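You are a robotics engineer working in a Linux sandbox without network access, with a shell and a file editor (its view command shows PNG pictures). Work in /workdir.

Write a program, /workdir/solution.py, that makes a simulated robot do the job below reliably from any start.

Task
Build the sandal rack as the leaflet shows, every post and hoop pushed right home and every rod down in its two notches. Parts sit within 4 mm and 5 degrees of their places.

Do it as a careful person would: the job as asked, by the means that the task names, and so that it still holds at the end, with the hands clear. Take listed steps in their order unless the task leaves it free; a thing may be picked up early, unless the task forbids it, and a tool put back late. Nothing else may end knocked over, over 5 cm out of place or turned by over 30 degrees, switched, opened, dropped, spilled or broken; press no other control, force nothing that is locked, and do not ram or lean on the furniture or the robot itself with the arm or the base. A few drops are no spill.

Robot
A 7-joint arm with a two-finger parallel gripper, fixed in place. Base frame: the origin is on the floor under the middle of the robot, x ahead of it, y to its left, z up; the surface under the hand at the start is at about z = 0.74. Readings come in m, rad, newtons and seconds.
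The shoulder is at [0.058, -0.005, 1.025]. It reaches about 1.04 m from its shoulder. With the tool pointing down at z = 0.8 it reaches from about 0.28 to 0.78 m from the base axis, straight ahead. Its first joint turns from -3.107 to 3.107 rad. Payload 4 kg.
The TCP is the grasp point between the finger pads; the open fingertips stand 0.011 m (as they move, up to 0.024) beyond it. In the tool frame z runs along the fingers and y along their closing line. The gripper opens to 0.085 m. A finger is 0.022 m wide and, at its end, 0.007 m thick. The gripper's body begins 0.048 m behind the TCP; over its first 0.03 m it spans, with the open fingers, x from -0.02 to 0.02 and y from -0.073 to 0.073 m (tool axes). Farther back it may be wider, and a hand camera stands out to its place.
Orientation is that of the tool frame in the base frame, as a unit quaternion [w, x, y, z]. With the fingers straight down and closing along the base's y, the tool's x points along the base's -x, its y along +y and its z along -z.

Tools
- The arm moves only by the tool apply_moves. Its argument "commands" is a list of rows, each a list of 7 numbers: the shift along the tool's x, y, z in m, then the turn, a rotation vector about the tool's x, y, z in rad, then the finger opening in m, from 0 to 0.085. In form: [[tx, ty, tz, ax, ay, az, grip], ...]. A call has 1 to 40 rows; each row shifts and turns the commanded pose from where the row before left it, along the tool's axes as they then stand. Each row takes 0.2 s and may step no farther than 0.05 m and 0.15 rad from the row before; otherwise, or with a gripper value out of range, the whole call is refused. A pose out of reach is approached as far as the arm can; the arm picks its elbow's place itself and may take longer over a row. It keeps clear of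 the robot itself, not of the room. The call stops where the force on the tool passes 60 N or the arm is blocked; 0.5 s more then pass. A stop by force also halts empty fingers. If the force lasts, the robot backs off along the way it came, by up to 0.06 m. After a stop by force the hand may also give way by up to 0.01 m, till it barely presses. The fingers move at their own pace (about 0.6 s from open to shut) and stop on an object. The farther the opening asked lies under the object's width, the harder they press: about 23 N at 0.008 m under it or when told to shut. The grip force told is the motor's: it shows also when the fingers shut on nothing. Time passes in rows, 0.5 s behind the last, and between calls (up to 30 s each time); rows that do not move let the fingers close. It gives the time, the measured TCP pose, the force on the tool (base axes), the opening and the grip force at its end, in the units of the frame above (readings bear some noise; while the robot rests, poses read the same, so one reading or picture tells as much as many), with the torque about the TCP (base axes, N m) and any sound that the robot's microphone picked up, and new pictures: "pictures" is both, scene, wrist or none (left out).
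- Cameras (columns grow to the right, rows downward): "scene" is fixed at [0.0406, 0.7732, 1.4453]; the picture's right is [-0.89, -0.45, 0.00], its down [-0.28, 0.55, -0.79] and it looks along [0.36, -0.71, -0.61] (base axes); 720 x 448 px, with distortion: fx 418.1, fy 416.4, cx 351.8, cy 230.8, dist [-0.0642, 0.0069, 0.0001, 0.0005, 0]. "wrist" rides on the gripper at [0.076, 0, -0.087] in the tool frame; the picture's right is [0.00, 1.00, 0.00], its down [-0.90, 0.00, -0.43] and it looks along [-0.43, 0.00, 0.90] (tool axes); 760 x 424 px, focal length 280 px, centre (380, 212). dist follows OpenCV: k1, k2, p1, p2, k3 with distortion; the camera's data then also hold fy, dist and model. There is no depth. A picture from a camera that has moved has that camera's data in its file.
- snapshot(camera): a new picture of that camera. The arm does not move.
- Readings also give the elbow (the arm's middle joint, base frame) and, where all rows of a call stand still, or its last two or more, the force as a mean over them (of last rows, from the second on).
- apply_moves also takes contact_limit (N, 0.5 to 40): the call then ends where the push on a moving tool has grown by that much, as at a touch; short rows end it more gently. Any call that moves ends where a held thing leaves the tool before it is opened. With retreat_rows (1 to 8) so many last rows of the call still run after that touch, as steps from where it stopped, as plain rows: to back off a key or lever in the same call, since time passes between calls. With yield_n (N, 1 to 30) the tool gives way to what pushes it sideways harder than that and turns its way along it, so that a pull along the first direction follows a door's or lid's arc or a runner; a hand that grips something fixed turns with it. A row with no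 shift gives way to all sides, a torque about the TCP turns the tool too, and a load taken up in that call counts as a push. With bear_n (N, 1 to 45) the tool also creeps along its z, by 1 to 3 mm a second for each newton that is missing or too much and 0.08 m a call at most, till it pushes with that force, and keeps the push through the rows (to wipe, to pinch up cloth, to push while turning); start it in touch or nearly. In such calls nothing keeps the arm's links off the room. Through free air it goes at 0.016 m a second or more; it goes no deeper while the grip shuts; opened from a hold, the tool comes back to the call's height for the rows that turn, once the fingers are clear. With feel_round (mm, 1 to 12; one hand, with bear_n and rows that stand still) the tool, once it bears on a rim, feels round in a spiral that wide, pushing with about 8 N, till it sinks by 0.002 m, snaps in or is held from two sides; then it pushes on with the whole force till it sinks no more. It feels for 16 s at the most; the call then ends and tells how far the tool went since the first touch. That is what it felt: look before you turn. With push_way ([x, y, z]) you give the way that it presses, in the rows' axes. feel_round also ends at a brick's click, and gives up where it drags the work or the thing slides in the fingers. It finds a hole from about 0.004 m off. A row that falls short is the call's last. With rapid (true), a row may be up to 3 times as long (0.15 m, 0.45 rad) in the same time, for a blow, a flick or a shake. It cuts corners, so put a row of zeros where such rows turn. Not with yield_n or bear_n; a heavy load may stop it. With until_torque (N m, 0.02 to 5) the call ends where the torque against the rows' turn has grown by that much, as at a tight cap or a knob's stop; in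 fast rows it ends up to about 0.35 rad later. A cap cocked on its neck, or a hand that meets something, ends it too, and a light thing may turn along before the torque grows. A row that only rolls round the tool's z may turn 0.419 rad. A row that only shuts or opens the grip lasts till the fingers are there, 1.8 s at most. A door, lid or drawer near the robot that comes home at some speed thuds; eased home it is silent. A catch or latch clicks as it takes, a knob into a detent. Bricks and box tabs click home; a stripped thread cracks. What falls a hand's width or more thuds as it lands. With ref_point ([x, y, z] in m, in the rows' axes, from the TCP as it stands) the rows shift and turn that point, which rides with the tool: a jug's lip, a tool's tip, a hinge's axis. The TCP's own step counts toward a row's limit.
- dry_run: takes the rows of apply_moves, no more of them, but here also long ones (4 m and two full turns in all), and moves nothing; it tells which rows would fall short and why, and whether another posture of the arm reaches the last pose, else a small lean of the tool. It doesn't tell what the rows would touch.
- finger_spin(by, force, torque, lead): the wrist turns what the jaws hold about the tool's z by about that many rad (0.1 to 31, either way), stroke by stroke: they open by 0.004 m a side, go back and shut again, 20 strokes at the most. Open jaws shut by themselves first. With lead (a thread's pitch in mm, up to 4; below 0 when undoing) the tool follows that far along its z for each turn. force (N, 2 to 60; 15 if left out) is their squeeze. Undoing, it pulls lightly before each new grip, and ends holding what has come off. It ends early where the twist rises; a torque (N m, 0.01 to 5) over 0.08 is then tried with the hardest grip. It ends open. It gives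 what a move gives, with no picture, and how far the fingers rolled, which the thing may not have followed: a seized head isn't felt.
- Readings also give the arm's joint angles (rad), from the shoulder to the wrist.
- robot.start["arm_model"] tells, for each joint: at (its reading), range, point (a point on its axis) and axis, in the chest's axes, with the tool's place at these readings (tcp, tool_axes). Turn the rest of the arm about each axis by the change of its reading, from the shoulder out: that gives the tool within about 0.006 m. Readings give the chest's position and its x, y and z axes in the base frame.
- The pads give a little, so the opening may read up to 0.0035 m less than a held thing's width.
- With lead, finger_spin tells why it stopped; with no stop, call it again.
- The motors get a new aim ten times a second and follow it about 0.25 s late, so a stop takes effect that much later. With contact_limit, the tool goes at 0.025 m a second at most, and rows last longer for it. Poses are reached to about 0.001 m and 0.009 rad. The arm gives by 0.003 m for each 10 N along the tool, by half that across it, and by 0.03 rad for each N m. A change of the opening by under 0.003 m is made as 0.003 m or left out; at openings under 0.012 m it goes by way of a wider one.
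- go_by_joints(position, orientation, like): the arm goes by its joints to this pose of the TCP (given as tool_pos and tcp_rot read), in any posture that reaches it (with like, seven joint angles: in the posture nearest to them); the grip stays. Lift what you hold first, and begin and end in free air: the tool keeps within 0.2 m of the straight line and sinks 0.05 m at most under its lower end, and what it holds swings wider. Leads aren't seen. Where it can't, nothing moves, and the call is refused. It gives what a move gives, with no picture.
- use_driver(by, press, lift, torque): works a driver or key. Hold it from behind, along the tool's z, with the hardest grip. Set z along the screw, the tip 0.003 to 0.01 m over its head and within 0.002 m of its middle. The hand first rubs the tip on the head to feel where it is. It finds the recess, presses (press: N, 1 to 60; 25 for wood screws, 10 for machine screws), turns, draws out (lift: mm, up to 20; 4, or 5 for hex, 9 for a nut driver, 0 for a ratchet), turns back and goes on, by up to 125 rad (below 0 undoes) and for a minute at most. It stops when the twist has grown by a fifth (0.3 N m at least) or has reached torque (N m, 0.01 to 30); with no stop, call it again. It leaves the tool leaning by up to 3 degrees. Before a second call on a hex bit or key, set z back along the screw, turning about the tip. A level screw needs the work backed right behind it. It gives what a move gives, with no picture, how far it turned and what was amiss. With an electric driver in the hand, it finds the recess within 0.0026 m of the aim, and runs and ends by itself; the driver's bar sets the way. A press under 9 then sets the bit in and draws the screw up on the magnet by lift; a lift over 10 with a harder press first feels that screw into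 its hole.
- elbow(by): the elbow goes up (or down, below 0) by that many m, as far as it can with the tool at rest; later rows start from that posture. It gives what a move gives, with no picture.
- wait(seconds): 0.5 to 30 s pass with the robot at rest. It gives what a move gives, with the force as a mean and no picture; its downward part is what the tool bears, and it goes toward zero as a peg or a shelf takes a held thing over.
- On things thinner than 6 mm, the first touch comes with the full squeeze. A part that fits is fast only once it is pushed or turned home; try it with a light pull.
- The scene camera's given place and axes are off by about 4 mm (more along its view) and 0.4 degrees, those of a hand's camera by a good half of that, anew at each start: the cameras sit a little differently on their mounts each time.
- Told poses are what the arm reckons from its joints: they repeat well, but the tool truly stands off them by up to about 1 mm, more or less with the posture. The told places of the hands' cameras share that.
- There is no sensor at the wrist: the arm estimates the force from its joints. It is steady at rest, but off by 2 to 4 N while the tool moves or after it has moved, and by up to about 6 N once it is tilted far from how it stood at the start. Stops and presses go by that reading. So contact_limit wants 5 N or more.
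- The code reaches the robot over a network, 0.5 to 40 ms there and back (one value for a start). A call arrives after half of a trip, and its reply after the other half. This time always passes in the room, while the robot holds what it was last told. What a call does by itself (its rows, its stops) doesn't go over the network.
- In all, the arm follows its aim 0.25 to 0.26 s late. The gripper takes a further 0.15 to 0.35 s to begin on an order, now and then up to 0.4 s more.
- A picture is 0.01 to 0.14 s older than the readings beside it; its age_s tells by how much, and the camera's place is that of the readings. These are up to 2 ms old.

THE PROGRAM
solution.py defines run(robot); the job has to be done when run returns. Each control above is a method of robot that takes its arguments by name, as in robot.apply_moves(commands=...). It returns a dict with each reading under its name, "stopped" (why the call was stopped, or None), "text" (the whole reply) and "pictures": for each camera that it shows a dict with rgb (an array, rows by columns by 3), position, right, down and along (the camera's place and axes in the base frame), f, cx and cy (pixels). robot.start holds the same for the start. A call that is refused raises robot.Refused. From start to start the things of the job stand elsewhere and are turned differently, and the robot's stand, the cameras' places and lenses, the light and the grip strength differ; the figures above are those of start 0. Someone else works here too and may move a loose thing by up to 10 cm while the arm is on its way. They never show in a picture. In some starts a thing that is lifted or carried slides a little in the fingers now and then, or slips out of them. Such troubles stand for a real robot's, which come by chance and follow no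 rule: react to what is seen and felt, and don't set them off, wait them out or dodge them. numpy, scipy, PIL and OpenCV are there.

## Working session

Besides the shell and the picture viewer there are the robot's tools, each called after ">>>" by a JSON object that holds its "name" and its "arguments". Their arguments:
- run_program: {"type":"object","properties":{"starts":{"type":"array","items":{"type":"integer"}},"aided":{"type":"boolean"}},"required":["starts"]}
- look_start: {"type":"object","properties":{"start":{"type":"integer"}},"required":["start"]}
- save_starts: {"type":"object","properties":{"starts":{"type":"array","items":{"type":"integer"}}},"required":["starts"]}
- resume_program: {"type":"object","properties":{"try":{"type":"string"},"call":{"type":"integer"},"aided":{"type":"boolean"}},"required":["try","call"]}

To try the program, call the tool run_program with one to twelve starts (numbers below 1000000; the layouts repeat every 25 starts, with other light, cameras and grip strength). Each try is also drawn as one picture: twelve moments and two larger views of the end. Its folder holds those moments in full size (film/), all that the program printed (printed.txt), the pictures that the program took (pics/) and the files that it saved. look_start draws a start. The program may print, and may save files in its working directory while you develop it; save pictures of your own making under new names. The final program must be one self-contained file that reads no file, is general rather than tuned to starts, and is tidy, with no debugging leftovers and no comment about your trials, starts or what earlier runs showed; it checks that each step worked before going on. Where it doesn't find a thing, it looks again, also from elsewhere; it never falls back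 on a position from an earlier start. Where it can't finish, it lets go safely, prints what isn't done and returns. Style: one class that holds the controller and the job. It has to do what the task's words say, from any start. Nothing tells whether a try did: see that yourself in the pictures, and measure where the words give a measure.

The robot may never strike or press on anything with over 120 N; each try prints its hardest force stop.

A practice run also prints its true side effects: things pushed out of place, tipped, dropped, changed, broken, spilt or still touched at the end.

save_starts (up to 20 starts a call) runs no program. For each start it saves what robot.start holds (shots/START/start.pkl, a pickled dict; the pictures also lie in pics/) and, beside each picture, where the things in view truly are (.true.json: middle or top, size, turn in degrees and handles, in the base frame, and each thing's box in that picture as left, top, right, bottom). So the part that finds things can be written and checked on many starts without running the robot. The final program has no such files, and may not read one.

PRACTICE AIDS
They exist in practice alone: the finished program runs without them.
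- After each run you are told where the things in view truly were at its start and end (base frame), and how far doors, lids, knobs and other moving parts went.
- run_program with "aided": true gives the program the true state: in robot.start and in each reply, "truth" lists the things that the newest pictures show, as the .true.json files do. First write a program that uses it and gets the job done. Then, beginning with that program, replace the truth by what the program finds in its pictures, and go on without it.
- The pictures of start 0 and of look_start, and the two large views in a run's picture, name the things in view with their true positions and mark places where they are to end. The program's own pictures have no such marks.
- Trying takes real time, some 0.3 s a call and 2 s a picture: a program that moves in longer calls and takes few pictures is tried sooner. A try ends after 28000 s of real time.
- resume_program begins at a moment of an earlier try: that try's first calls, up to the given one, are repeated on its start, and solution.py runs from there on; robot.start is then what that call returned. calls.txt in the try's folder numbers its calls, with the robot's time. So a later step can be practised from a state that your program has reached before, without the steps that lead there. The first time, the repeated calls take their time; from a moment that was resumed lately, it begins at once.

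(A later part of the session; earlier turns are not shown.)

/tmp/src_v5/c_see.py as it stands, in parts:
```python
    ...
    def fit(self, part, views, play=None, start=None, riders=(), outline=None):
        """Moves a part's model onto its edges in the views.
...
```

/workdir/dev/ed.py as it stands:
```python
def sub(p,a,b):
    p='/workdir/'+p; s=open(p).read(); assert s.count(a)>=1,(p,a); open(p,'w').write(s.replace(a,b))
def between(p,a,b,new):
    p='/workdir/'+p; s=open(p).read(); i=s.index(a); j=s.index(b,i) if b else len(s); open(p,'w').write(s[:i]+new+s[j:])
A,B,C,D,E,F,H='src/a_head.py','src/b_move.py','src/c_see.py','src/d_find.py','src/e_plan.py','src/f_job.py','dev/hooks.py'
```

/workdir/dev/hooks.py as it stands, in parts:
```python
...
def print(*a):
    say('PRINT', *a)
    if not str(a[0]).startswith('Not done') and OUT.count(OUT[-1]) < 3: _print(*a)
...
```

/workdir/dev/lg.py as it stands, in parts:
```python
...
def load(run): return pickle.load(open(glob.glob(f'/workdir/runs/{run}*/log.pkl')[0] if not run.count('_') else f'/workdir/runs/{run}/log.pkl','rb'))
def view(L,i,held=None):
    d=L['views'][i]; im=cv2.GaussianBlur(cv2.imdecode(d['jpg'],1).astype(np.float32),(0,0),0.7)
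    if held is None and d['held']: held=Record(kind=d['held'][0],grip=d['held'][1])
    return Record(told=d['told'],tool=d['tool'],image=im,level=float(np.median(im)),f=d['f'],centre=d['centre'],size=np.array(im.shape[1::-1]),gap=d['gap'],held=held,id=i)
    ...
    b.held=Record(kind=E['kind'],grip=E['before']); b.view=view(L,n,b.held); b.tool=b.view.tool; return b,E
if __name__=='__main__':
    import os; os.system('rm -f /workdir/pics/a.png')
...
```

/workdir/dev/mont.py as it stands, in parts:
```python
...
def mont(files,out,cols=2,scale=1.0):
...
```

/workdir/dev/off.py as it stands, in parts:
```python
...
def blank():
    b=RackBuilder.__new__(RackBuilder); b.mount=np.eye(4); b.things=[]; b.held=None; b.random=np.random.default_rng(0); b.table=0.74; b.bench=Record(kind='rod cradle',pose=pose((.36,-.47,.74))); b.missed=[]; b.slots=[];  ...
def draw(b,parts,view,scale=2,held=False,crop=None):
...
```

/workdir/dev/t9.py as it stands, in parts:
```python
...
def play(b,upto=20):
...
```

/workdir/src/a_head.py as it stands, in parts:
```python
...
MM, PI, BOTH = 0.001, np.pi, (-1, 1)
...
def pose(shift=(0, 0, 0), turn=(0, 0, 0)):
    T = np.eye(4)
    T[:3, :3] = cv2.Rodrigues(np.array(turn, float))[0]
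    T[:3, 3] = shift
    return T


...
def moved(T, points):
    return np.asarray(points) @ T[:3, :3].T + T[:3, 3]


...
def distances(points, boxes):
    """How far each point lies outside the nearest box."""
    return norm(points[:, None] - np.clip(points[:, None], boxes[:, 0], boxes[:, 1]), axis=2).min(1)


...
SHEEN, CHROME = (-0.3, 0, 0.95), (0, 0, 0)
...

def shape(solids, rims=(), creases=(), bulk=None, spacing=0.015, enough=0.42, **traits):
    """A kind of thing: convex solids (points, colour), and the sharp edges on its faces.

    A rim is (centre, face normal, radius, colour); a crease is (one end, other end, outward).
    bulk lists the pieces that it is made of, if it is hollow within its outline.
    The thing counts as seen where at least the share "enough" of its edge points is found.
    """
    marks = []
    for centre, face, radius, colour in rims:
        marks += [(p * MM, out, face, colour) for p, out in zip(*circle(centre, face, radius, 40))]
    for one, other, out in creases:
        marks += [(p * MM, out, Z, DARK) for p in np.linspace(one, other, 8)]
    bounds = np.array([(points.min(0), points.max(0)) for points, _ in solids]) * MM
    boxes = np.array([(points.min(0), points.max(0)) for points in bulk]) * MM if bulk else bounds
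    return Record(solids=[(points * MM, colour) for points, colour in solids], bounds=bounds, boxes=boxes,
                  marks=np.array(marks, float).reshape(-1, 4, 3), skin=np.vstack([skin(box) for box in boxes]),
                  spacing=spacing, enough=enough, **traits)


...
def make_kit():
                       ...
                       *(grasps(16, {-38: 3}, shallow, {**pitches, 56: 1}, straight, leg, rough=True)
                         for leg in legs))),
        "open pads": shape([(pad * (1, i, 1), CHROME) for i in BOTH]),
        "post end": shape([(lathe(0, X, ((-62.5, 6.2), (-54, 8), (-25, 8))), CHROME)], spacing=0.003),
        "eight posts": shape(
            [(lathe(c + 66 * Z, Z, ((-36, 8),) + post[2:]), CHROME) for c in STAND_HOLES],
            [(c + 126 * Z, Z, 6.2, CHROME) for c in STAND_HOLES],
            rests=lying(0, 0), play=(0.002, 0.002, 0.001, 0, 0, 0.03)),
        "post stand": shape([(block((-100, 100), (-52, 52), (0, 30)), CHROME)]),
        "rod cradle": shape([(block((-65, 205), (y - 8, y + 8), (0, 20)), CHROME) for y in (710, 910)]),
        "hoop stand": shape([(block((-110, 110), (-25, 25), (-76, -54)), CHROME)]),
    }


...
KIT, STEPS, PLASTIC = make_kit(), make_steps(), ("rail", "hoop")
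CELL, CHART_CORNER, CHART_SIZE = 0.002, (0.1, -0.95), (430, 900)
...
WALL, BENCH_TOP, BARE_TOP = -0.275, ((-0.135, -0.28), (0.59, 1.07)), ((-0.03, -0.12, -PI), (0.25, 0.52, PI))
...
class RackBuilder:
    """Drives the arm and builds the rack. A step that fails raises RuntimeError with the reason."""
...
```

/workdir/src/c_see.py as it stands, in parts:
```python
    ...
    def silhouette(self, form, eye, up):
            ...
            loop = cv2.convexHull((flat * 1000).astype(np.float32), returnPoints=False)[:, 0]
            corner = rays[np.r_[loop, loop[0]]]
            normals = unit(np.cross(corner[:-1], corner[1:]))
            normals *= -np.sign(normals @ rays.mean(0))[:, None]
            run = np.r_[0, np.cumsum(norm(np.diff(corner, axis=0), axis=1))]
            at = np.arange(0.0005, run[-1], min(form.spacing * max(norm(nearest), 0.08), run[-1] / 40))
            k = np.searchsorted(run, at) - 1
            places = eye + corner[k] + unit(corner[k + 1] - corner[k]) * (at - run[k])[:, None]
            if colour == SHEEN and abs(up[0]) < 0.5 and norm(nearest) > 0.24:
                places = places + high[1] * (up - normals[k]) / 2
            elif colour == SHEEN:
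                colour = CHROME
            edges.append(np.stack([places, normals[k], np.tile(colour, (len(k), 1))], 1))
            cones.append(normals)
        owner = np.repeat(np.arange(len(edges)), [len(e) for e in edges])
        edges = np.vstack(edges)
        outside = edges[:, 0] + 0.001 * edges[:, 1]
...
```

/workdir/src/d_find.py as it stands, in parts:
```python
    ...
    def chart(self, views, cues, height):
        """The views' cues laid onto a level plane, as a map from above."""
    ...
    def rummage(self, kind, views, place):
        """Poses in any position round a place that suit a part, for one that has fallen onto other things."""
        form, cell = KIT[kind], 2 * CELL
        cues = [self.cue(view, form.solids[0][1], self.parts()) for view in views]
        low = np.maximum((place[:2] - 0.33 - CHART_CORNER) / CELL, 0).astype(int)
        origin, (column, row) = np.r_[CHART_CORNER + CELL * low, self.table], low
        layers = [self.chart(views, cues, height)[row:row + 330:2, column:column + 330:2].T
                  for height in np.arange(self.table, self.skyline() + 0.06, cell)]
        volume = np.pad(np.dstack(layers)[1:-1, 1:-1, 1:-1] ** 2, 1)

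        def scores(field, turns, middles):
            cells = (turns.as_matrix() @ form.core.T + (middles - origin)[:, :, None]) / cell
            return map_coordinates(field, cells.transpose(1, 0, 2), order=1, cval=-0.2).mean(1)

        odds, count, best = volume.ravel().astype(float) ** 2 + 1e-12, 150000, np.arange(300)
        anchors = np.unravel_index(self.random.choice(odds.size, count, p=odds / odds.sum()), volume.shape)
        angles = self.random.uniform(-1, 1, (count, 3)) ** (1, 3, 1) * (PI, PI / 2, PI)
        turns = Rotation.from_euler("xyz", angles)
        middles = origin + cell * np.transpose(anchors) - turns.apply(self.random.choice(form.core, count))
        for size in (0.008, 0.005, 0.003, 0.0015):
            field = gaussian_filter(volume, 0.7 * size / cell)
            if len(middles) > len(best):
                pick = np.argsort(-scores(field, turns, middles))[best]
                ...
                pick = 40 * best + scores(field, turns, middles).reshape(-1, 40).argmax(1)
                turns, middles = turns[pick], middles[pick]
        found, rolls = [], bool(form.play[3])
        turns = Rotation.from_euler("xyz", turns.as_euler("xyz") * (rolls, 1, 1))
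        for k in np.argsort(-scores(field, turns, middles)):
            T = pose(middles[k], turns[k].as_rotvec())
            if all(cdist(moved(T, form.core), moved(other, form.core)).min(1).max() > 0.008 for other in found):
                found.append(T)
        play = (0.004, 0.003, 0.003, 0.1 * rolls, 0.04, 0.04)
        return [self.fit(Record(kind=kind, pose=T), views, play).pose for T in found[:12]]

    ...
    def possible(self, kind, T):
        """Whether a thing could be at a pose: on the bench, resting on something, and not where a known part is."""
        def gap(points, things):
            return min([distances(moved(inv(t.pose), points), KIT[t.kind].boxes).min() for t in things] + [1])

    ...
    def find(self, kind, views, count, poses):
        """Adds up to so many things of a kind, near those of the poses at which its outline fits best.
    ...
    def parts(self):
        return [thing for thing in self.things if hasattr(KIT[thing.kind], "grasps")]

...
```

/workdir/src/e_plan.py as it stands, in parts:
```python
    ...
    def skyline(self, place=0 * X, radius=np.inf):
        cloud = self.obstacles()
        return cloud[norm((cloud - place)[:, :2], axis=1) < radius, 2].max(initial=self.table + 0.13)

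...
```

View /workdir/pics/a.png

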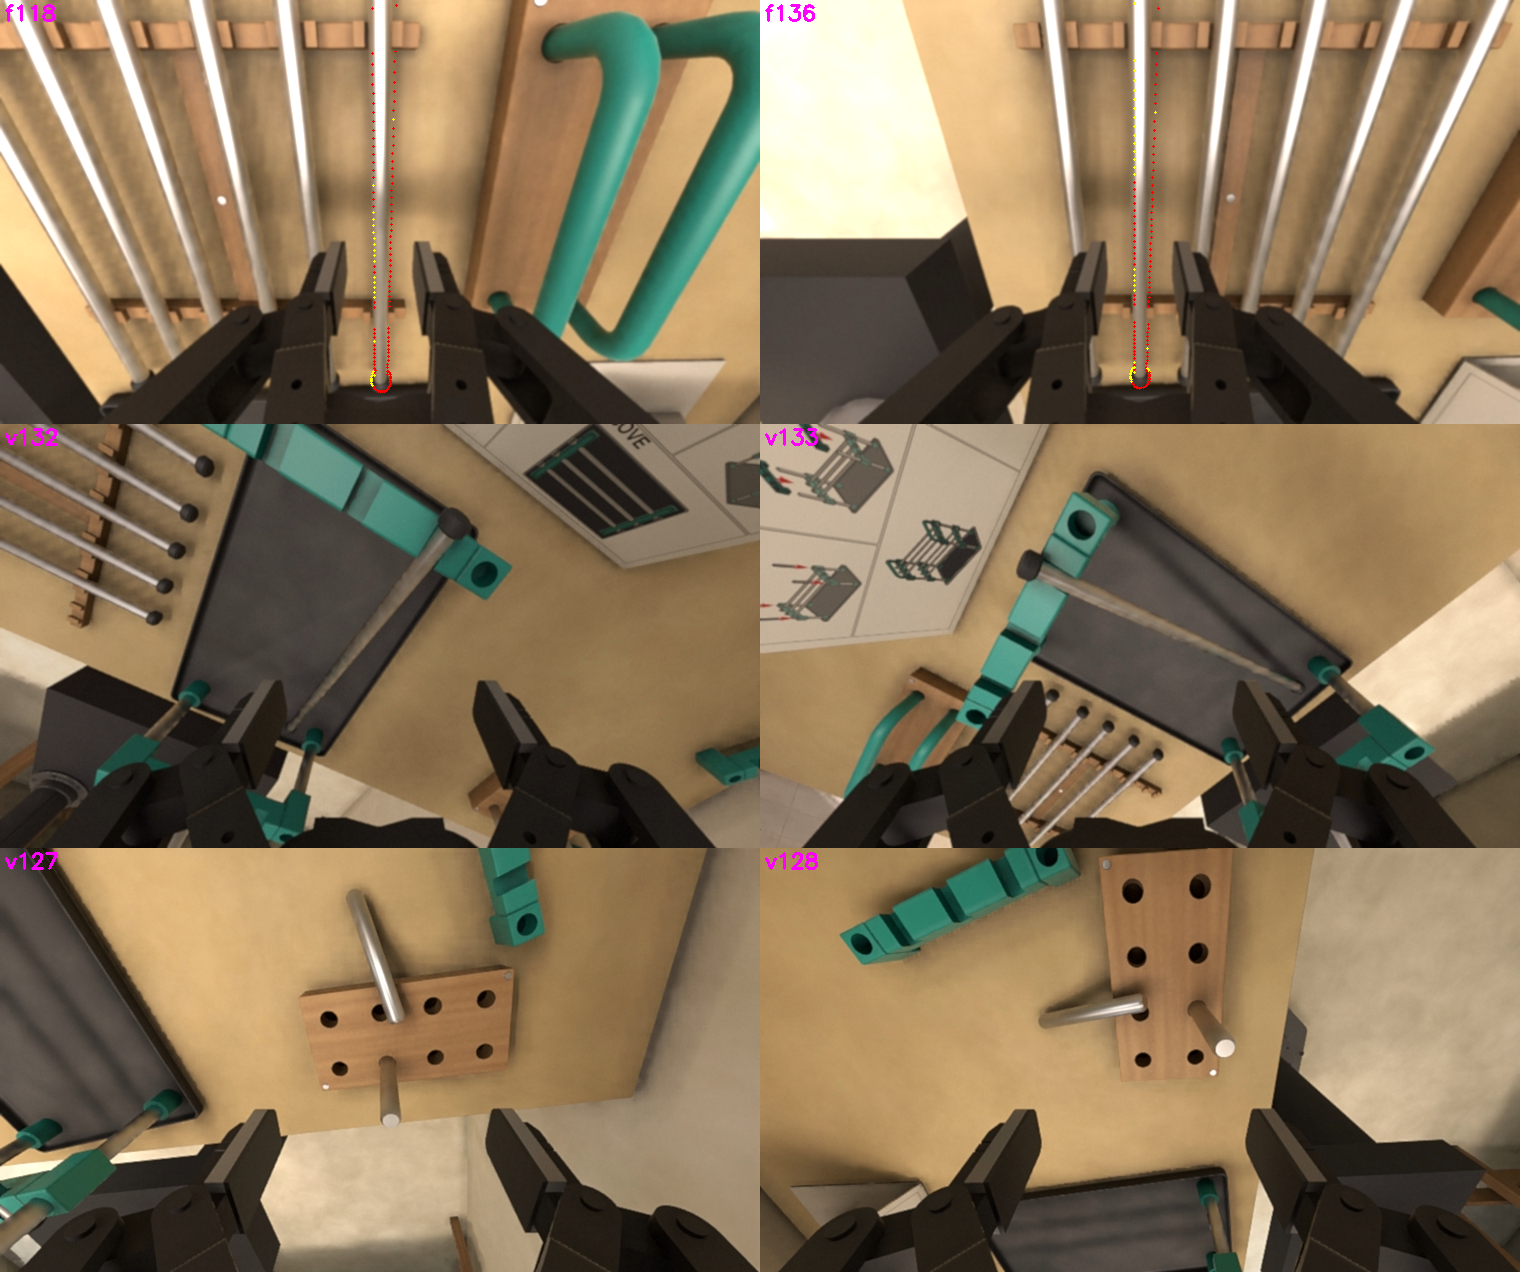

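```bash
cd /workdir/dev; mkdir -p /tmp/cases; cat > t37.py <<'E'
"""collect lost-part searches with truth into /tmp/cases"""
from lg import *
import os
for p in sorted(glob.glob('/workdir/runs/0[12]*/log.pkl')):
    run=p.split('/')[-2]
    if run<'015' or (len(sys.argv)>1 and not run.startswith(sys.argv[1])): continue
    L=load(run); seen=[]
    for k,E in enumerate(e for e in L['events'] if e['what']=='rummage'):
        kind=E['kind']
        if kind not in('post','rod'): continue
        known=[T[:3,3] for kk,T in E['things'] if kk==kind]; T={}
        for i in E['views']:
            for t in L['views'][i]['truth'] or []:
                if t['name'].endswith(kind) and min([norm(t['centre']-q) for q in known]+[1])>.012 and t['centre'][2]>.7: T[tuple(np.round(t['centre'],1))]=t
        if not T: continue
        t=min(T.values(),key=lambda t:norm(t['centre'][:2]-E['place'][:2]))
        if any(norm(np.array(t['centre'])-s)<.01 for s in seen): continue
        seen.append(np.array(t['centre']))
        pickle.dump(dict(E=E,true=t,views=[L['views'][i] for i in E['views']]),open(f'/tmp/cases/{run}_{k}.pkl','wb'))
        print(run,k,kind,t['centre'],t['yaw'],t['tilt'],t['foot_top_z'],round(norm(t['centre'][:2]-E['place'][:2]),2))
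E
python3 t37.py
```

```text
018_start11 0 post [0.431, 0.043, 0.748] 92.0 90 [0.74, 0.756] 0.08
018_start11 5 rod [0.223, 0.235, 0.749] -84.0 34 [0.736, 0.761] 0.0
018_start6 0 post [0.441, -0.139, 0.805] -60.0 0 [0.745, 0.865] 0.05
018_start6 2 rod [0.408, 0.34, 0.758] -90.0 11 [0.747, 0.768] 0.0
018_start6 3 post [0.505, -0.327, 0.8] -69.0 0 [0.74, 0.86] 0.04
019_start0 0 post [0.603, 0.01, 0.822] -52.0 22 [0.762, 0.881] 0.02
019_start0 1 post [0.35, -0.546, 0.778] -162.0 90 [0.768, 0.788] 0.05
019_start0 2 rod [0.395, 0.277, 0.758] -96.0 146 [0.745, 0.77] 0.04
019_start0 5 post [0.348, -0.207, 0.748] -170.0 90 [0.737, 0.759] 0.09
019_start11 1 post [0.32, -0.002, 0.929] -24.0 0 [0.869, 0.989] 0.0
019_start11 2 rod [0.357, 0.287, 0.758] -90.0 146 [0.745, 0.77] 0.05
019_start12 0 post [0.507, -0.039, 0.753] -7.0 90 [0.742, 0.764] 0.02
019_start19 1 rod [0.421, 0.272, 0.76] -116.0 99 [0.746, 0.774] 0.01
022_start13 0 rod [0.414, 0.26, 0.761] -107.0 176 [0.741, 0.782] 0.03
022_start13 1 post [0.564, -0.325, 0.748] -57.0 90 [0.738, 0.758] 0.12
022_start2 0 post [0.287, -0.381, 0.748] -88.0 90 [0.738, 0.757] 0.1
022_start20 0 post [0.333, -0.495, 0.806] -125.0 0 [0.746, 0.866] 0.0
022_start20 2 rod [0.407, 0.39, 0.758] -90.0 34 [0.745, 0.77] 0.0
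022_start22 0 post [0.282, -0.445, 0.806] -90.0 0 [0.746, 0.866] 0.0
022_start22 1 rod [0.23, 0.305, 0.749] -92.0 11 [0.738, 0.76] 0.0
022_start24 0 post [0.53, -0.076, 0.805] -63.0 0 [0.745, 0.865] 0.02
022_start24 1 rod [0.282, 0.426, 0.749] -93.0 11 [0.738, 0.76] 0.0
022_start24 2 rod [0.444, 0.282, 0.77] -143.0 79 [0.759, 0.78] 0.04
022_start24 3 rod [0.322, 0.203, 0.755] -126.0 79 [0.734, 0.776] 0.15
022_start24 4 post [0.357, -0.242, 0.748] 3.0 90 [0.739, 0.757] 0.08
022_start5 0 rod [0.435, 0.253, 0.77] -116.0 11 [0.759, 0.78] 0.01
022_start5 1 post [0.534, 0.104, 0.805] -6.0 0 [0.745, 0.865] 0.02
022_start8 2 rod [0.498, -0.117, 0.829] 88.0 28 [0.742, 0.916] 0.09
022_start8 3 post [0.255, -0.144, 0.748] -142.0 90 [0.739, 0.757] 0.21
022_start8 4 post [0.536, 0.133, 0.748] 115.0 90 [0.737, 0.759] 0.11
022_start8 5 post [0.502, 0.124, 0.748] -73.0 90 [0.737, 0.759] 0.1
022_start8 6 post [0.476, -0.535, 0.748] -85.0 90 [0.739, 0.757] 0.01
022_start8 7 post [0.277, -0.166, 0.748] -172.0 90 [0.738, 0.759] 0.11
022_start9 0 post [0.565, -0.074, 0.753] -14.0 90 [0.742, 0.764] 0.02
022_start9 1 post [0.419, -0.13, 0.753] 132.0 90 [0.742, 0.764] 0.07
022_start9 2 post [0.463, 0.038, 0.805] -55.0 0 [0.745, 0.865] 0.0
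022_start9 4 post [0.272, -0.58, 0.83] -91.0 0 [0.77, 0.89] 0.01
023_start10 1 rod [0.458, -0.082, 0.826] -109.0 33 [0.742, 0.911] 0.15
023_start12 0 post [0.441, -0.153, 0.759] -1.0 97 [0.743, 0.775] 0.08
023_start12 1 rod [0.442, 0.184, 0.769] -130.0 15 [0.747, 0.79] 0.16
023_start12 2 rod [0.378, 0.25, 0.764] -138.0 127 [0.74, 0.787] 0.09
023_start12 3 post [0.28, -0.222, 0.748] -159.0 90 [0.738, 0.757] 0.16
023_start13 0 rod [0.406, 0.273, 0.77] -143.0 79 [0.759, 0.781] 0.03
023_start13 1 post [0.333, -0.495, 0.806] -90.0 0 [0.746, 0.866] 0.0
023_start13 3 post [0.697, -0.46, 0.748] -50.0 90 [0.739, 0.757] 0.27
023_start16 1 post [0.436, -0.397, 0.769] -123.0 112 [0.737, 0.8] 0.05
023_start18 0 post [0.387, -0.295, 0.806] -90.0 0 [0.746, 0.866] 0.0
023_start18 1 post [0.503, -0.166, 0.771] -160.0 71 [0.741, 0.802] 0.02
023_start18 3 post [0.486, 0.143, 0.753] -109.0 90 [0.743, 0.764] 0.08
023_start23 0 post [0.612, -0.115, 0.805] -87.0 0 [0.745, 0.865] 0.0
023_start23 2 rod [0.457, -0.086, 0.825] -177.0 26 [0.743, 0.907] 0.09
023_start8 0 rod [0.483, -0.136, 0.833] 101.0 27 [0.743, 0.924] 0.03
023_start8 1 rod [0.301, 0.341, 0.763] -90.0 11 [0.752, 0.773] 0.03
023_start8 2 post [0.386, -0.373, 0.748] -143.0 90 [0.737, 0.759] 0.09
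```

```bash
cd /workdir/dev; cat > t38.py <<'E'
"""rummage on the cases: t38.py variant [filter]"""
from lg import *
from multiprocessing import Pool
cv2.setNumThreads(1)
def case(p):
    C=pickle.load(open(p,'rb')); E=C['E']
    b=blank(); b.mount=E['mount']; b.table=E['table']; b.things=[Record(kind=k,pose=T) for k,T in E['things']]; b.bench=([t for t in b.things if t.kind=='rod cradle']+[Record(kind='rod cradle',pose=pose(t.pose[:3,3])) for t in b.things if t.kind=='post stand'])[0]
    return b,E,C['true'],[view(C,i) for i in range(len(C['views']))]
old=RackBuilder.cue
def value(v,var):
    im=v.image; k=2*int(7/(v.told[2,3]-.76))+1
    med=cv2.medianBlur(im.astype(np.uint8),k); d=np.log((im+.1*v.level)/(med+.1*v.level))
    if var=='a': return norm(d,axis=2)/.6
    if var=='b': return abs(d[...,2]-d[...,0])/.25+np.maximum(d[...,2],0)/.8
    if var=='c': return np.maximum(d[...,2]-d[...,0],0)/.25+np.maximum(d[...,2],0)/.6
    if var=='d':
        L=np.log(im+.1*v.level); th=lambda a:cv2.morphologyEx(a,cv2.MORPH_TOPHAT,np.ones((k*2//3,)*2))
        return th(cv2.GaussianBlur(L[...,2]-L[...,0],(0,0),1))/.4+th(L[...,2])/.8
def setcue(var):
    def cue(s,v,colour,without=()):
        c=old(s,v,colour,without)
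        if colour==SHEEN and var!='0': c[...,0]=np.clip(value(v,var),0,1)*c[...,1]
        return c
    RackBuilder.cue=cue
def one(p):
    b,E,t,V=case(p); kind=E['kind']; R=b.rummage(kind,V,E['place']); c=np.array(t['centre'])
    rank=next((i for i,T in enumerate(R) if norm(T[:3,3]-c)<.012),-1)
    f=b.find(kind,V,1,R); ok=bool(f) and norm(f[0].pose[:3,3]-c)<.008
    return p[12:-4].replace('start',''),kind[0],rank,'ok' if ok else f'WRONG{norm(f[0].pose[:3,3]-c)*1e3:.0f}' if f else 'NONE',round(b.fit(f[0],V).share,2) if f else 0
if __name__=='__main__':
    setcue(sys.argv[1]); t=time.time()
    R=Pool(2).map(one,sorted(glob.glob(f'/tmp/cases/*{"".join(sys.argv[2:])}*.pkl')),1)
    print(sys.argv[1],sum(r[3]=='ok' for r in R),'of',len(R),round(time.time()-t),'s; ranks',sorted(r[2] for r in R if r[3]=='ok')[-8:],'shares',[r[1]+str(r[4]) for r in sorted(R,key=lambda r:r[4]) if r[3]=='ok'][:8]); print('   ',*[' '.join(map(str,r))+';' for r in R if r[3]!='ok'])
E
export OMP_NUM_THREADS=1 OPENBLAS_NUM_THREADS=1; python3 - <<'E'
from t38 import *
ims=[]
for n,i in(('023_start16_1',10),('023_start23_2',9),('023_start18_3',9)):
    b,E,t,V=case(f'/tmp/cases/{n}.pkl'); ims.append(cv2.resize(V[i].image[...,::-1].astype(np.uint8),None,fx=.42,fy=.42))
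    for var in '0bcd':
        setcue(var); c=b.cue(V[i],SHEEN,b.parts()); ims.append(cv2.resize(np.dstack([(c[...,0]/(c[...,1]+1e-3)*255).astype(np.uint8)]*3),None,fx=.42,fy=.42))
mont(ims,'/workdir/pics/a.png',5)
E
python3 t38.py 0
```

```text
0 26 of 54 407 s; ranks [0, 0, 0, 0, 0, 0, 1, 1] shares ['p0.61', 'p0.67', 'p0.69', 'r0.69', 'r0.7', 'p0.7', 'r0.71', 'p0.72']
    18_6_0 p -1 NONE 0; 18_6_3 p -1 NONE 0; 19_0_0 p -1 NONE 0; 19_11_1 p -1 NONE 0; 22_13_1 p 0 NONE 0; 22_20_0 p -1 NONE 0; 22_22_0 p -1 NONE 0; 22_22_1 r -1 NONE 0; 22_24_0 p -1 NONE 0; 22_24_2 r 0 NONE 0; 22_24_4 p -1 NONE 0; 22_2_0 p 0 WRONG22 0.68; 22_5_1 p -1 NONE 0; 22_8_4 p -1 NONE 0; 22_8_5 p -1 NONE 0; 22_8_6 p 0 NONE 0; 22_8_7 p -1 NONE 0; 22_9_2 p -1 NONE 0; 22_9_4 p -1 NONE 0; 23_12_1 r 11 WRONG171 0.88; 23_13_0 r 0 WRONG86 0.41; 23_13_1 p -1 NONE 0; 23_13_3 p -1 NONE 0; 23_16_1 p -1 NONE 0; 23_18_0 p -1 NONE 0; 23_23_0 p -1 NONE 0; 23_23_2 r -1 NONE 0; 23_8_2 p -1 NONE 0;
```

View /workdir/pics/a.png

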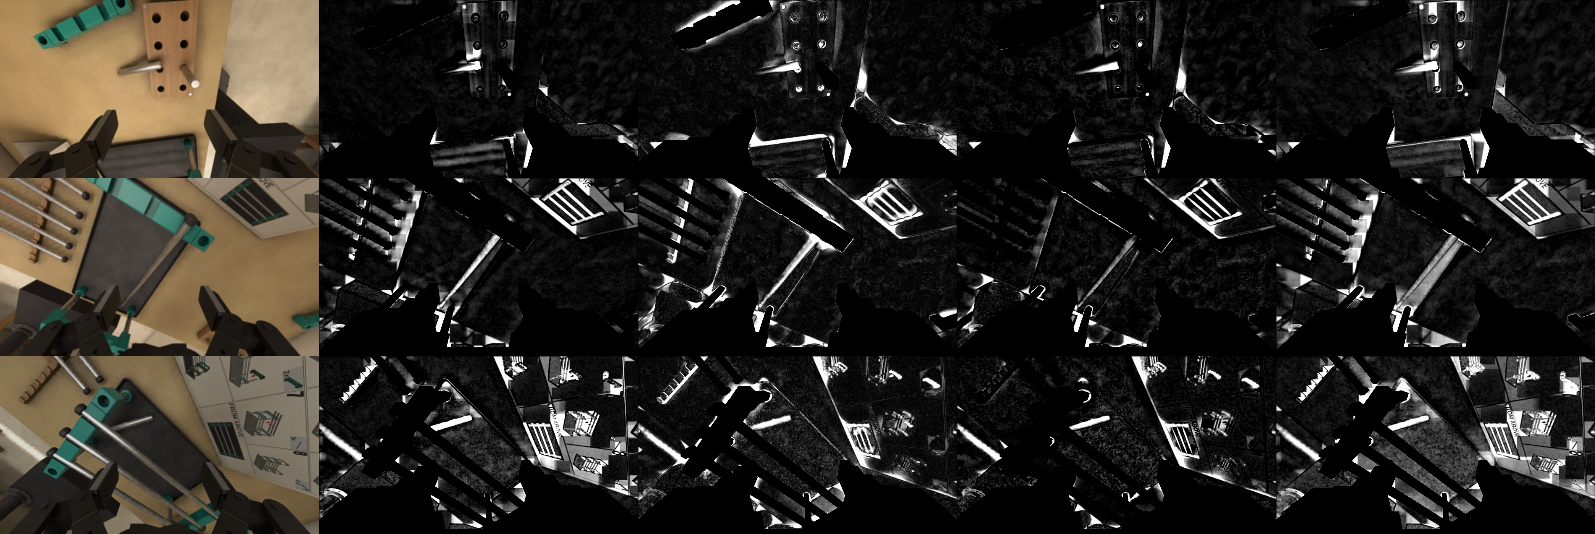

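```bash
cd /workdir/dev; cat > t39.py <<'E'
from t38 import *
def rummage(self, kind, views, place, dog, power, near):
        form, cell = KIT[kind], 2 * CELL
        if near: views=views[-4:]
        cues = [self.cue(view, form.solids[0][1], self.parts()) for view in views]
        low = np.maximum((place[:2] - 0.33 - CHART_CORNER) / CELL, 0).astype(int)
        origin, (column, row) = np.r_[CHART_CORNER + CELL * low, self.table], low
        layers = [self.chart(views, cues, height)[row:row + 330:2, column:column + 330:2].T
                  for height in np.arange(self.table, self.skyline() + 0.06, cell)]
        volume = np.dstack(layers) ** power
        if dog: volume = np.maximum(volume - gaussian_filter(volume, (dog, dog, 0)), 0) ** (1 if power>1 else 1)
        volume = np.pad(np.minimum(volume,CAP)[1:-1, 1:-1, 1:-1], 1)
        def scores(field, turns, middles):
            cells = (turns.as_matrix() @ form.core.T + (middles - origin)[:, :, None]) / cell
            return map_coordinates(field, cells.transpose(1, 0, 2), order=1, cval=-0.2).mean(1)
        odds, count, best = volume.ravel().astype(float) ** (4/power) + 1e-12, 150000, np.arange(300)
        anchors = np.unravel_index(self.random.choice(odds.size, count, p=odds / odds.sum()), volume.shape)
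        angles = self.random.uniform(-1, 1, (count, 3)) ** (1, 3, 1) * (PI, PI / 2, PI)
        turns = Rotation.from_euler("xyz", angles)
        middles = origin + cell * np.transpose(anchors) - turns.apply(self.random.choice(form.core, count))
        for size in (0.008, 0.005, 0.003, 0.0015):
            field = gaussian_filter(volume, 0.7 * size / cell)
            if len(middles) > len(best):
                pick = np.argsort(-scores(field, turns, middles))[best]
                turns, middles = turns[pick], middles[pick]
            for _ in range(8):
                steps, pick = self.random.normal(size=(len(best), 40, 6)) * size, best.repeat(40)
                steps = (steps * np.linspace(0, 1.5, 40)[:, None]).reshape(-1, 6)
                turns = turns[pick] * Rotation.from_rotvec(steps[:, 3:] * (30, 8, 8))
                middles = middles[pick] + turns.apply(steps[:, :3] * (2, 1, 1))
                pick = 40 * best + scores(field, turns, middles).reshape(-1, 40).argmax(1)
                turns, middles = turns[pick], middles[pick]
        found, rolls = [], bool(form.play[3])
        turns = Rotation.from_euler("xyz", turns.as_euler("xyz") * (rolls, 1, 1))
        for k in np.argsort(-scores(field, turns, middles)):
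            T = pose(middles[k], turns[k].as_rotvec())
            if all(cdist(moved(T, form.core), moved(other, form.core)).min(1).max() > 0.008 for other in found) and self.possible(kind,T):
                found.append(T)
        return found
def one(a):
    p,o=a; b,E,t,V=case(p); R=rummage(b,E['kind'],V,E['place'],*o)
    D=[abs(moved(inv(T),t['centre']))*1e3 for T in R]
    k=next((i for i,d in enumerate(D) if norm(d[1:])<10 and d[0]<40),None)
    return '-' if k is None else f'{k}({D[k][0]:.0f})'
HARD='022_start22_1 022_start24_4 022_start8_4 022_start8_5 022_start8_7 023_start12_1 023_start13_3 023_start16_1 023_start23_2 023_start8_2 023_start18_1 023_start12_0'.split()
if __name__=='__main__':
  for var,o,CAP in eval(sys.argv[1]):
    setcue(var); print(var,o,CAP,*Pool(2).map(one,[(f'/tmp/cases/{n}.pkl',o) for n in HARD],1),flush=True)
E
export OMP_NUM_THREADS=1 OPENBLAS_NUM_THREADS=1; python3 t39.py "[('0',(0,2,0),1),('0',(3,2,0),1),('0',(3,1,0),1),('0',(3,1,0),.3),('d',(3,1,0),.3),('b',(3,1,0),.3),('a',(3,1,0),.3),('d',(3,1,1),.3),('d',(3,1,0),.2)]"
```

```text
0 (0, 2, 0) 1 - - - - - 11(4) - - - - 0(4) 0(4)
0 (3, 2, 0) 1 0(1) 0(0) - 0(1) 0(1) 13(0) 0(1) 0(26) 0(9) 0(3) 0(4) 0(3)
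0 (3, 1, 0) 1 0(3) 0(3) 0(0) 5(1) 10(1) 11(4) 0(1) 1(17) 0(9) 3(3) 0(3) 0(3)
0 (3, 1, 0) 0.3 0(1) 1(1) 15(0) 4(1) - 4(1) - 0(10) 0(19) 1(1) 0(2) 0(1)
d (3, 1, 0) 0.3 0(9) 1(0) 11(1) 1(1) 14(1) 7(5) 0(0) 0(6) 0(20) 0(2) 0(5) 0(1)
b (3, 1, 0) 0.3 0(8) 14(0) 0(0) 0(1) 11(1) 6(5) 5(3) 42(0) 0(15) 5(1) - -
a (3, 1, 0) 0.3 1(15) - 63(0) 69(2) - 15(5) - - 7(17) - 31(0) -
d (3, 1, 1) 0.3 0(4) - 15(0) - - 9(9) - 29(11) - 4(1) 0(3) 14(5)
d (3, 1, 0) 0.2 3(2) - 10(0) 5(1) - 10(10) 1(1) 0(2) 0(25) 6(1) 0(1) 2(2)
```

```bash
cd /workdir/dev; cat > tt.py <<'E'
from ed import *
sub(D,"        volume = np.pad(np.dstack(layers)[1:-1, 1:-1, 1:-1] ** 2, 1)\n","        ridges = [np.maximum(layer - gaussian_filter(layer, 3), 0) for layer in layers]\n        volume = np.pad(np.dstack(ridges)[1:-1, 1:-1, 1:-1], 1)\n")
sub(D,"astype(float) ** 2 + 1e-12","astype(float) ** 4 + 1e-12")
sub(D,"""        play = (0.004, 0.003, 0.003, 0.1 * rolls, 0.04, 0.04)
        return [self.fit(Record(kind=kind, pose=T), views, play).pose for T in found[:12]]""","""        found = [Record(kind=kind, pose=T) for T in found if self.possible(kind, T)]
        return [self.fit(part, views, (0.01, 0.003, 0.003, 0.1 * rolls, 0.04, 0.04)).pose for part in found[:24]]""")
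sub(A,"spacing=0.015, enough=0.42, **traits):","spacing=0.015, enough=0.42, **traits):")
sub(A,"spacing=spacing, enough=enough, **traits)","spacing=spacing, enough=enough, afar=0.24, **traits)")
sub(C,"norm(nearest) > 0.24","norm(nearest) > form.afar")
E
python3 tt.py; cat > t40.py <<'E'
from t38 import *
for k in('post','rod'):
    KIT[k+' stripe']=Record(**{**vars(KIT[k]),'afar':0}); KIT[k+' out']=Record(**{**vars(KIT[k]),'afar':9})
def one(p):
    b,E,t,V=case(p); kind=E['kind']
    if t['foot_top_z'][1]-t['foot_top_z'][0]>.11 and kind=='post': return ''
    R=b.rummage(kind,V,E['place']); c=np.array(t['centre']); o=[]
    for ol in ('',' stripe',' out'):
        M=[b.fit(Record(kind=kind,pose=T),V,outline=kind+ol) for T in R[:12]]; M=[m for m in M if m.hits>80 and b.possible(kind,m.pose)]
        o.append('%.2f/%.2f'%(max([m.share for m in M if norm(m.pose[:3,3]-c)<.008]+[0]),max([m.share for m in M if norm(moved(inv(m.pose),c)[1:])>.015]+[0])))
    return p[12:-4].replace('start','')+' '+kind[0]+' '+' '.join(o)
if __name__=='__main__':
    R=[r for r in Pool(2).map(one,sorted(glob.glob(f'/tmp/cases/*.pkl')),1) if r]
    for i in range(0,len(R),3): print(' | '.join(R[i:i+3]))
E
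export OMP_NUM_THREADS=1 OPENBLAS_NUM_THREADS=1; python3 t40.py
```

```text
18_11_0 p 0.00/0.47 0.00/0.46 0.00/0.51 | 18_11_5 r 0.85/0.31 0.85/0.32 0.53/0.31 | 18_6_2 r 0.91/0.00 0.91/0.00 0.59/0.00
19_0_1 p 0.61/0.46 0.61/0.46 0.74/0.59 | 19_0_2 r 0.87/0.00 0.88/0.00 0.71/0.00 | 19_0_5 p 0.79/0.45 0.78/0.45 0.64/0.59
19_11_2 r 0.91/0.00 0.90/0.00 0.63/0.00 | 19_12_0 p 0.83/0.00 0.83/0.00 0.54/0.00 | 19_19_1 r 0.93/0.00 0.93/0.00 0.77/0.00
22_13_0 r 0.86/0.00 0.86/0.00 0.61/0.00 | 22_13_1 p 0.48/0.42 0.48/0.42 0.64/0.46 | 22_20_2 r 0.93/0.00 0.94/0.00 0.70/0.00
22_22_1 r 0.97/0.42 0.97/0.42 0.72/0.32 | 22_24_1 r 0.95/0.00 0.95/0.00 0.68/0.00 | 22_24_2 r 0.00/0.00 0.00/0.00 0.00/0.00
22_24_3 r 0.74/0.00 0.73/0.00 0.66/0.00 | 22_24_4 p 0.73/0.42 0.73/0.42 0.60/0.48 | 22_2_0 p 0.62/0.31 0.63/0.31 0.69/0.33
22_5_0 r 0.77/0.00 0.77/0.00 0.70/0.00 | 22_8_2 r 0.70/0.00 0.68/0.00 0.69/0.00 | 22_8_3 p 0.82/0.00 0.83/0.00 0.70/0.00
22_8_4 p 0.70/0.39 0.69/0.41 0.75/0.41 | 22_8_5 p 0.71/0.26 0.71/0.35 0.68/0.34 | 22_8_6 p 0.54/0.48 0.53/0.47 0.68/0.54
22_8_7 p 0.87/0.44 0.87/0.48 0.60/0.41 | 22_9_0 p 0.76/0.30 0.76/0.29 0.56/0.00 | 22_9_1 p 0.64/0.39 0.65/0.40 0.75/0.52
23_10_1 r 0.70/0.00 0.57/0.00 0.70/0.00 | 23_12_0 p 0.70/0.00 0.68/0.00 0.53/0.00 | 23_12_1 r 0.69/0.88 0.70/0.88 0.64/0.78
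23_12_2 r 0.77/0.00 0.77/0.00 0.70/0.00 | 23_12_3 p 0.81/0.00 0.81/0.00 0.61/0.00 | 23_13_0 r 0.00/0.00 0.00/0.00 0.00/0.00
23_13_3 p 0.49/0.36 0.48/0.35 0.00/0.35 | 23_16_1 p 0.00/0.00 0.00/0.00 0.00/0.00 | 23_18_1 p 0.74/0.42 0.74/0.45 0.59/0.43
23_18_3 p 0.70/0.42 0.70/0.42 0.70/0.41 | 23_23_2 r 0.67/0.00 0.58/0.00 0.70/0.00 | 23_8_0 r 0.70/0.00 0.72/0.00 0.67/0.31
23_8_1 r 0.95/0.00 0.95/0.00 0.68/0.00 | 23_8_2 p 0.71/0.42 0.72/0.42 0.60/0.56
```

```bash
cd /workdir/dev; cat > tt.py <<'E'
from ed import *
between(D,"        def gap(points, things):","    def find(self",'''        def gaps(points, things):
            return [distances(moved(inv(thing.pose) @ T, points), KIT[thing.kind].boxes) for thing in things]

        if not self.bench:
            return True
        form = KIT[kind]
        if distances((inv(self.bench.pose) @ T)[None, :2, 3], np.array([BENCH_TOP]))[0]:
            return False
        if any(np.median(gap) < 0.006 for gap in gaps(form.core, self.parts())):
            return False
        grounded = moved(T, form.skin)[:, 2].min() < self.table + 0.025
        return grounded or any(gap.min() < 0.015 for gap in gaps(form.skin, self.things))

''')
E
python3 tt.py; export OMP_NUM_THREADS=1; python3 - <<'E'
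from t40 import *
ims=[]
for n in('023_start16_1','018_start11_0'):
    b,E,t,V=case(f'/tmp/cases/{n}.pkl'); R=b.rummage('post',V,E['place']); c=np.array(t['centre'])
    R=sorted(R,key=lambda T:norm(T[:3,3]-c))[:3]
    for T in R:
        print((T[:3,3]-c)*1e3,T[:3,0],[(round(m.share,2),int(m.hits),((m.pose[:3,3]-c)*1e3).round().tolist()) for o in('post stripe','post out') for m in [b.fit(Record(kind='post',pose=T),V,outline=o)]])
    T=pose(c,np.radians(t['yaw']+90)*Z)@pose(turn=np.radians(t['tilt']-90)*Y)
    for o in('post stripe','post out'):
        m=max((b.fit(Record(kind='post',pose=T@pose(turn=a*Z)),V,outline=o) for a in np.linspace(-1.6,1.6,25)),key=lambda m:m.share); print(' true',round(m.share,2),m.hits,(m.pose[:3,3]-c)*1e3,m.pose[:3,0])
    for i in range(8,12): ims.append(draw(b,[(Record(kind='post'),m.pose)],V[i],2,crop=(380,300)) [:300,:380])
mont(ims,'/workdir/pics/a.png',4)
E
```

```text
[-1.48 -5.73 11.87] [ 0.78  0.18 -0.59] [(np.float64(0.48), 327, [-5.0, -7.0, 11.0]), (np.float64(0.49), 336, [-5.0, -7.0, 11.0])]
[-107.64  295.73   98.16] [-0.44  0.21 -0.88] [(np.float64(0.33), 44, [-107.0, 297.0, 98.0]), (np.float64(0.34), 45, [-107.0, 297.0, 97.0])]
[-115.06  298.8    88.43] [-0.47  0.19 -0.86] [(np.float64(0.23), 32, [-115.0, 301.0, 89.0]), (np.float64(0.27), 36, [-115.0, 302.0, 89.0])]
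 true 0.5 288 [1.47 2.7  0.36] [ 0.93  0.24 -0.28]
 true 0.69 394 [ 1.14 -0.08 -1.57] [ 0.92  0.22 -0.32]
[2.67 2.21 0.63] [1.   0.04 0.01] [(np.float64(0.73), 289, [3.0, 2.0, 1.0]), (np.float64(0.58), 190, [2.0, 6.0, 4.0])]
[-166.6    29.27   42.98] [0.48 0.4  0.78] [(np.float64(0.32), 124, [-163.0, 32.0, 42.0]), (np.float64(0.34), 130, [-163.0, 32.0, 43.0])]
[-178.26   11.77   39.22] [-0.69  0.16 -0.71] [(np.float64(0.28), 43, [-182.0, 8.0, 43.0]), (np.float64(0.28), 44, [-182.0, 8.0, 43.0])]
 true 0.72 287 [2.05 2.24 0.69] [-1.   -0.04 -0.01]
 true 0.57 189 [0.63 6.27 3.39] [-1.   -0.04  0.  ]
```

View /workdir/pics/a.png

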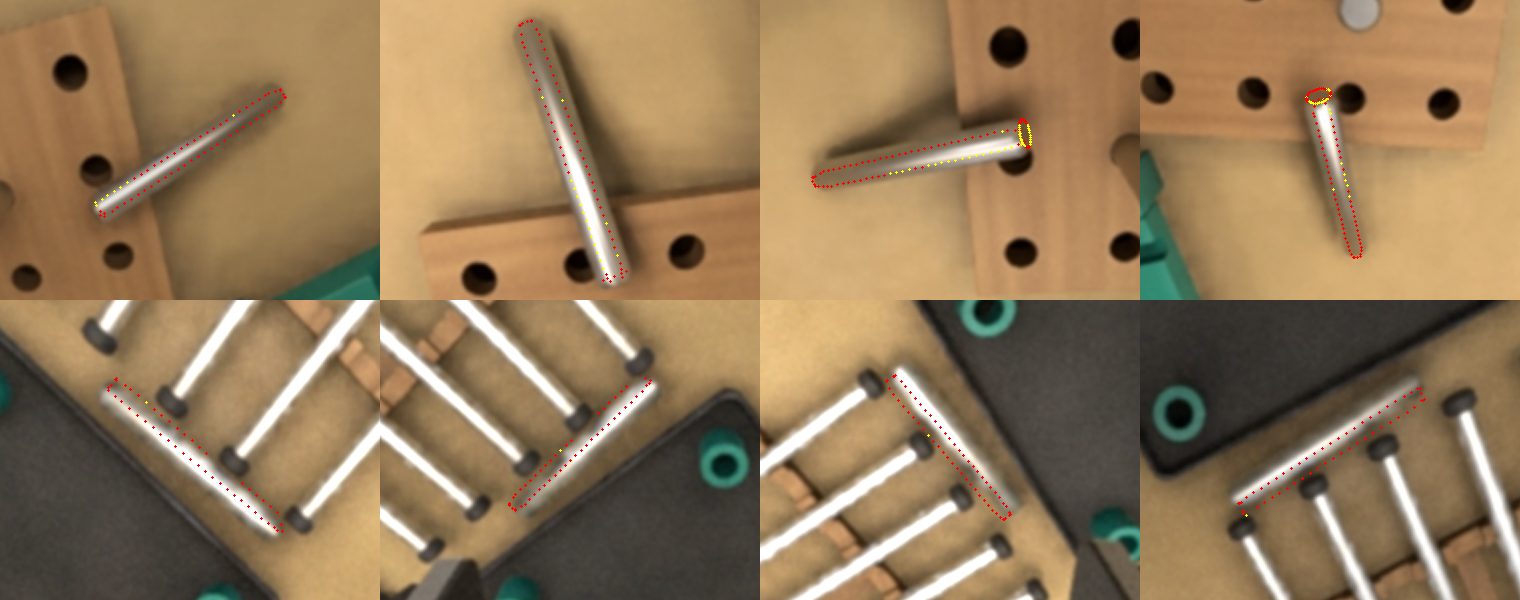

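```bash
cd /workdir; ls; ls dev src; wc -l src/*.py; cat dev/build.sh; cat dev/ed.py; cat dev/tr.sh
```

```text
dev
pics
runs
shots
solution.py
src
start0
dev:
base.py
build.sh
cal0.npy
ed.py
ev.py
hooks.py
lg.py
mont.py
off.py
pk.py
slides.py
survey_collect.py
sv.py
t1.py
t10.py
t11.py
t12.py
t13.py
t14.py
t15.py
t16.py
t17.py
t18.py
t19.py
t2.py
t20.py
t21.py
t22.py
t23.py
t24.py
t25.py
t26.py
t27.py
t28.py
t29.py
t3.py
t30.py
t31.py
t32.py
t33.py
t34.py
t35.py
t36.py
t37.py
t38.py
t39.py
t4.py
t40.py
t5.py
t6.py
t7.py
t8.py
t9.py
top.py
tr.sh
tt.py
v1.py
x_pull.py

src:
a_head.py
b_move.py
c_see.py
d_find.py
e_plan.py
f_job.py
z_tail.py
  337 src/a_head.py
  113 src/b_move.py
  205 src/c_see.py
  262 src/d_find.py
  143 src/e_plan.py
  300 src/f_job.py
    8 src/z_tail.py
 1368 total
#!/bin/bash
# usage: build.sh [STOP_AT]  (dev build with hooks) | build.sh final
cd /workdir; cat src/*.py > solution.py
if [ "$1" != final ]; then cat dev/hooks.py >> solution.py; echo "STOP_AT = ${1:-99}; DROPS = ${2:-[]}" >> solution.py; fi
python3 -c "import ast;ast.parse(open('solution.py').read());exec(open('solution.py').read())"; wc -l solution.py
def sub(p,a,b):
    p='/workdir/'+p; s=open(p).read(); assert s.count(a)>=1,(p,a); open(p,'w').write(s.replace(a,b))
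def between(p,a,b,new):
    p='/workdir/'+p; s=open(p).read(); i=s.index(a); j=s.index(b,i) if b else len(s); open(p,'w').write(s[:i]+new+s[j:])
A,B,C,D,E,F,H='src/a_head.py','src/b_move.py','src/c_see.py','src/d_find.py','src/e_plan.py','src/f_job.py','dev/hooks.py'
#!/bin/bash
# tr.sh RUN FROM_REGEX [N] [EXCLUDE]
awk "/$2/{p=1} p" /workdir/runs/$1/trace.txt | grep -v "${4:-^    fit\|probe\|settle\|TRUE\|unfold}" | sed 's/the commanded pose is now the measured one//; s/0000000000[0-9]*//' | cut -c1-170 | head -${3:-40}
```

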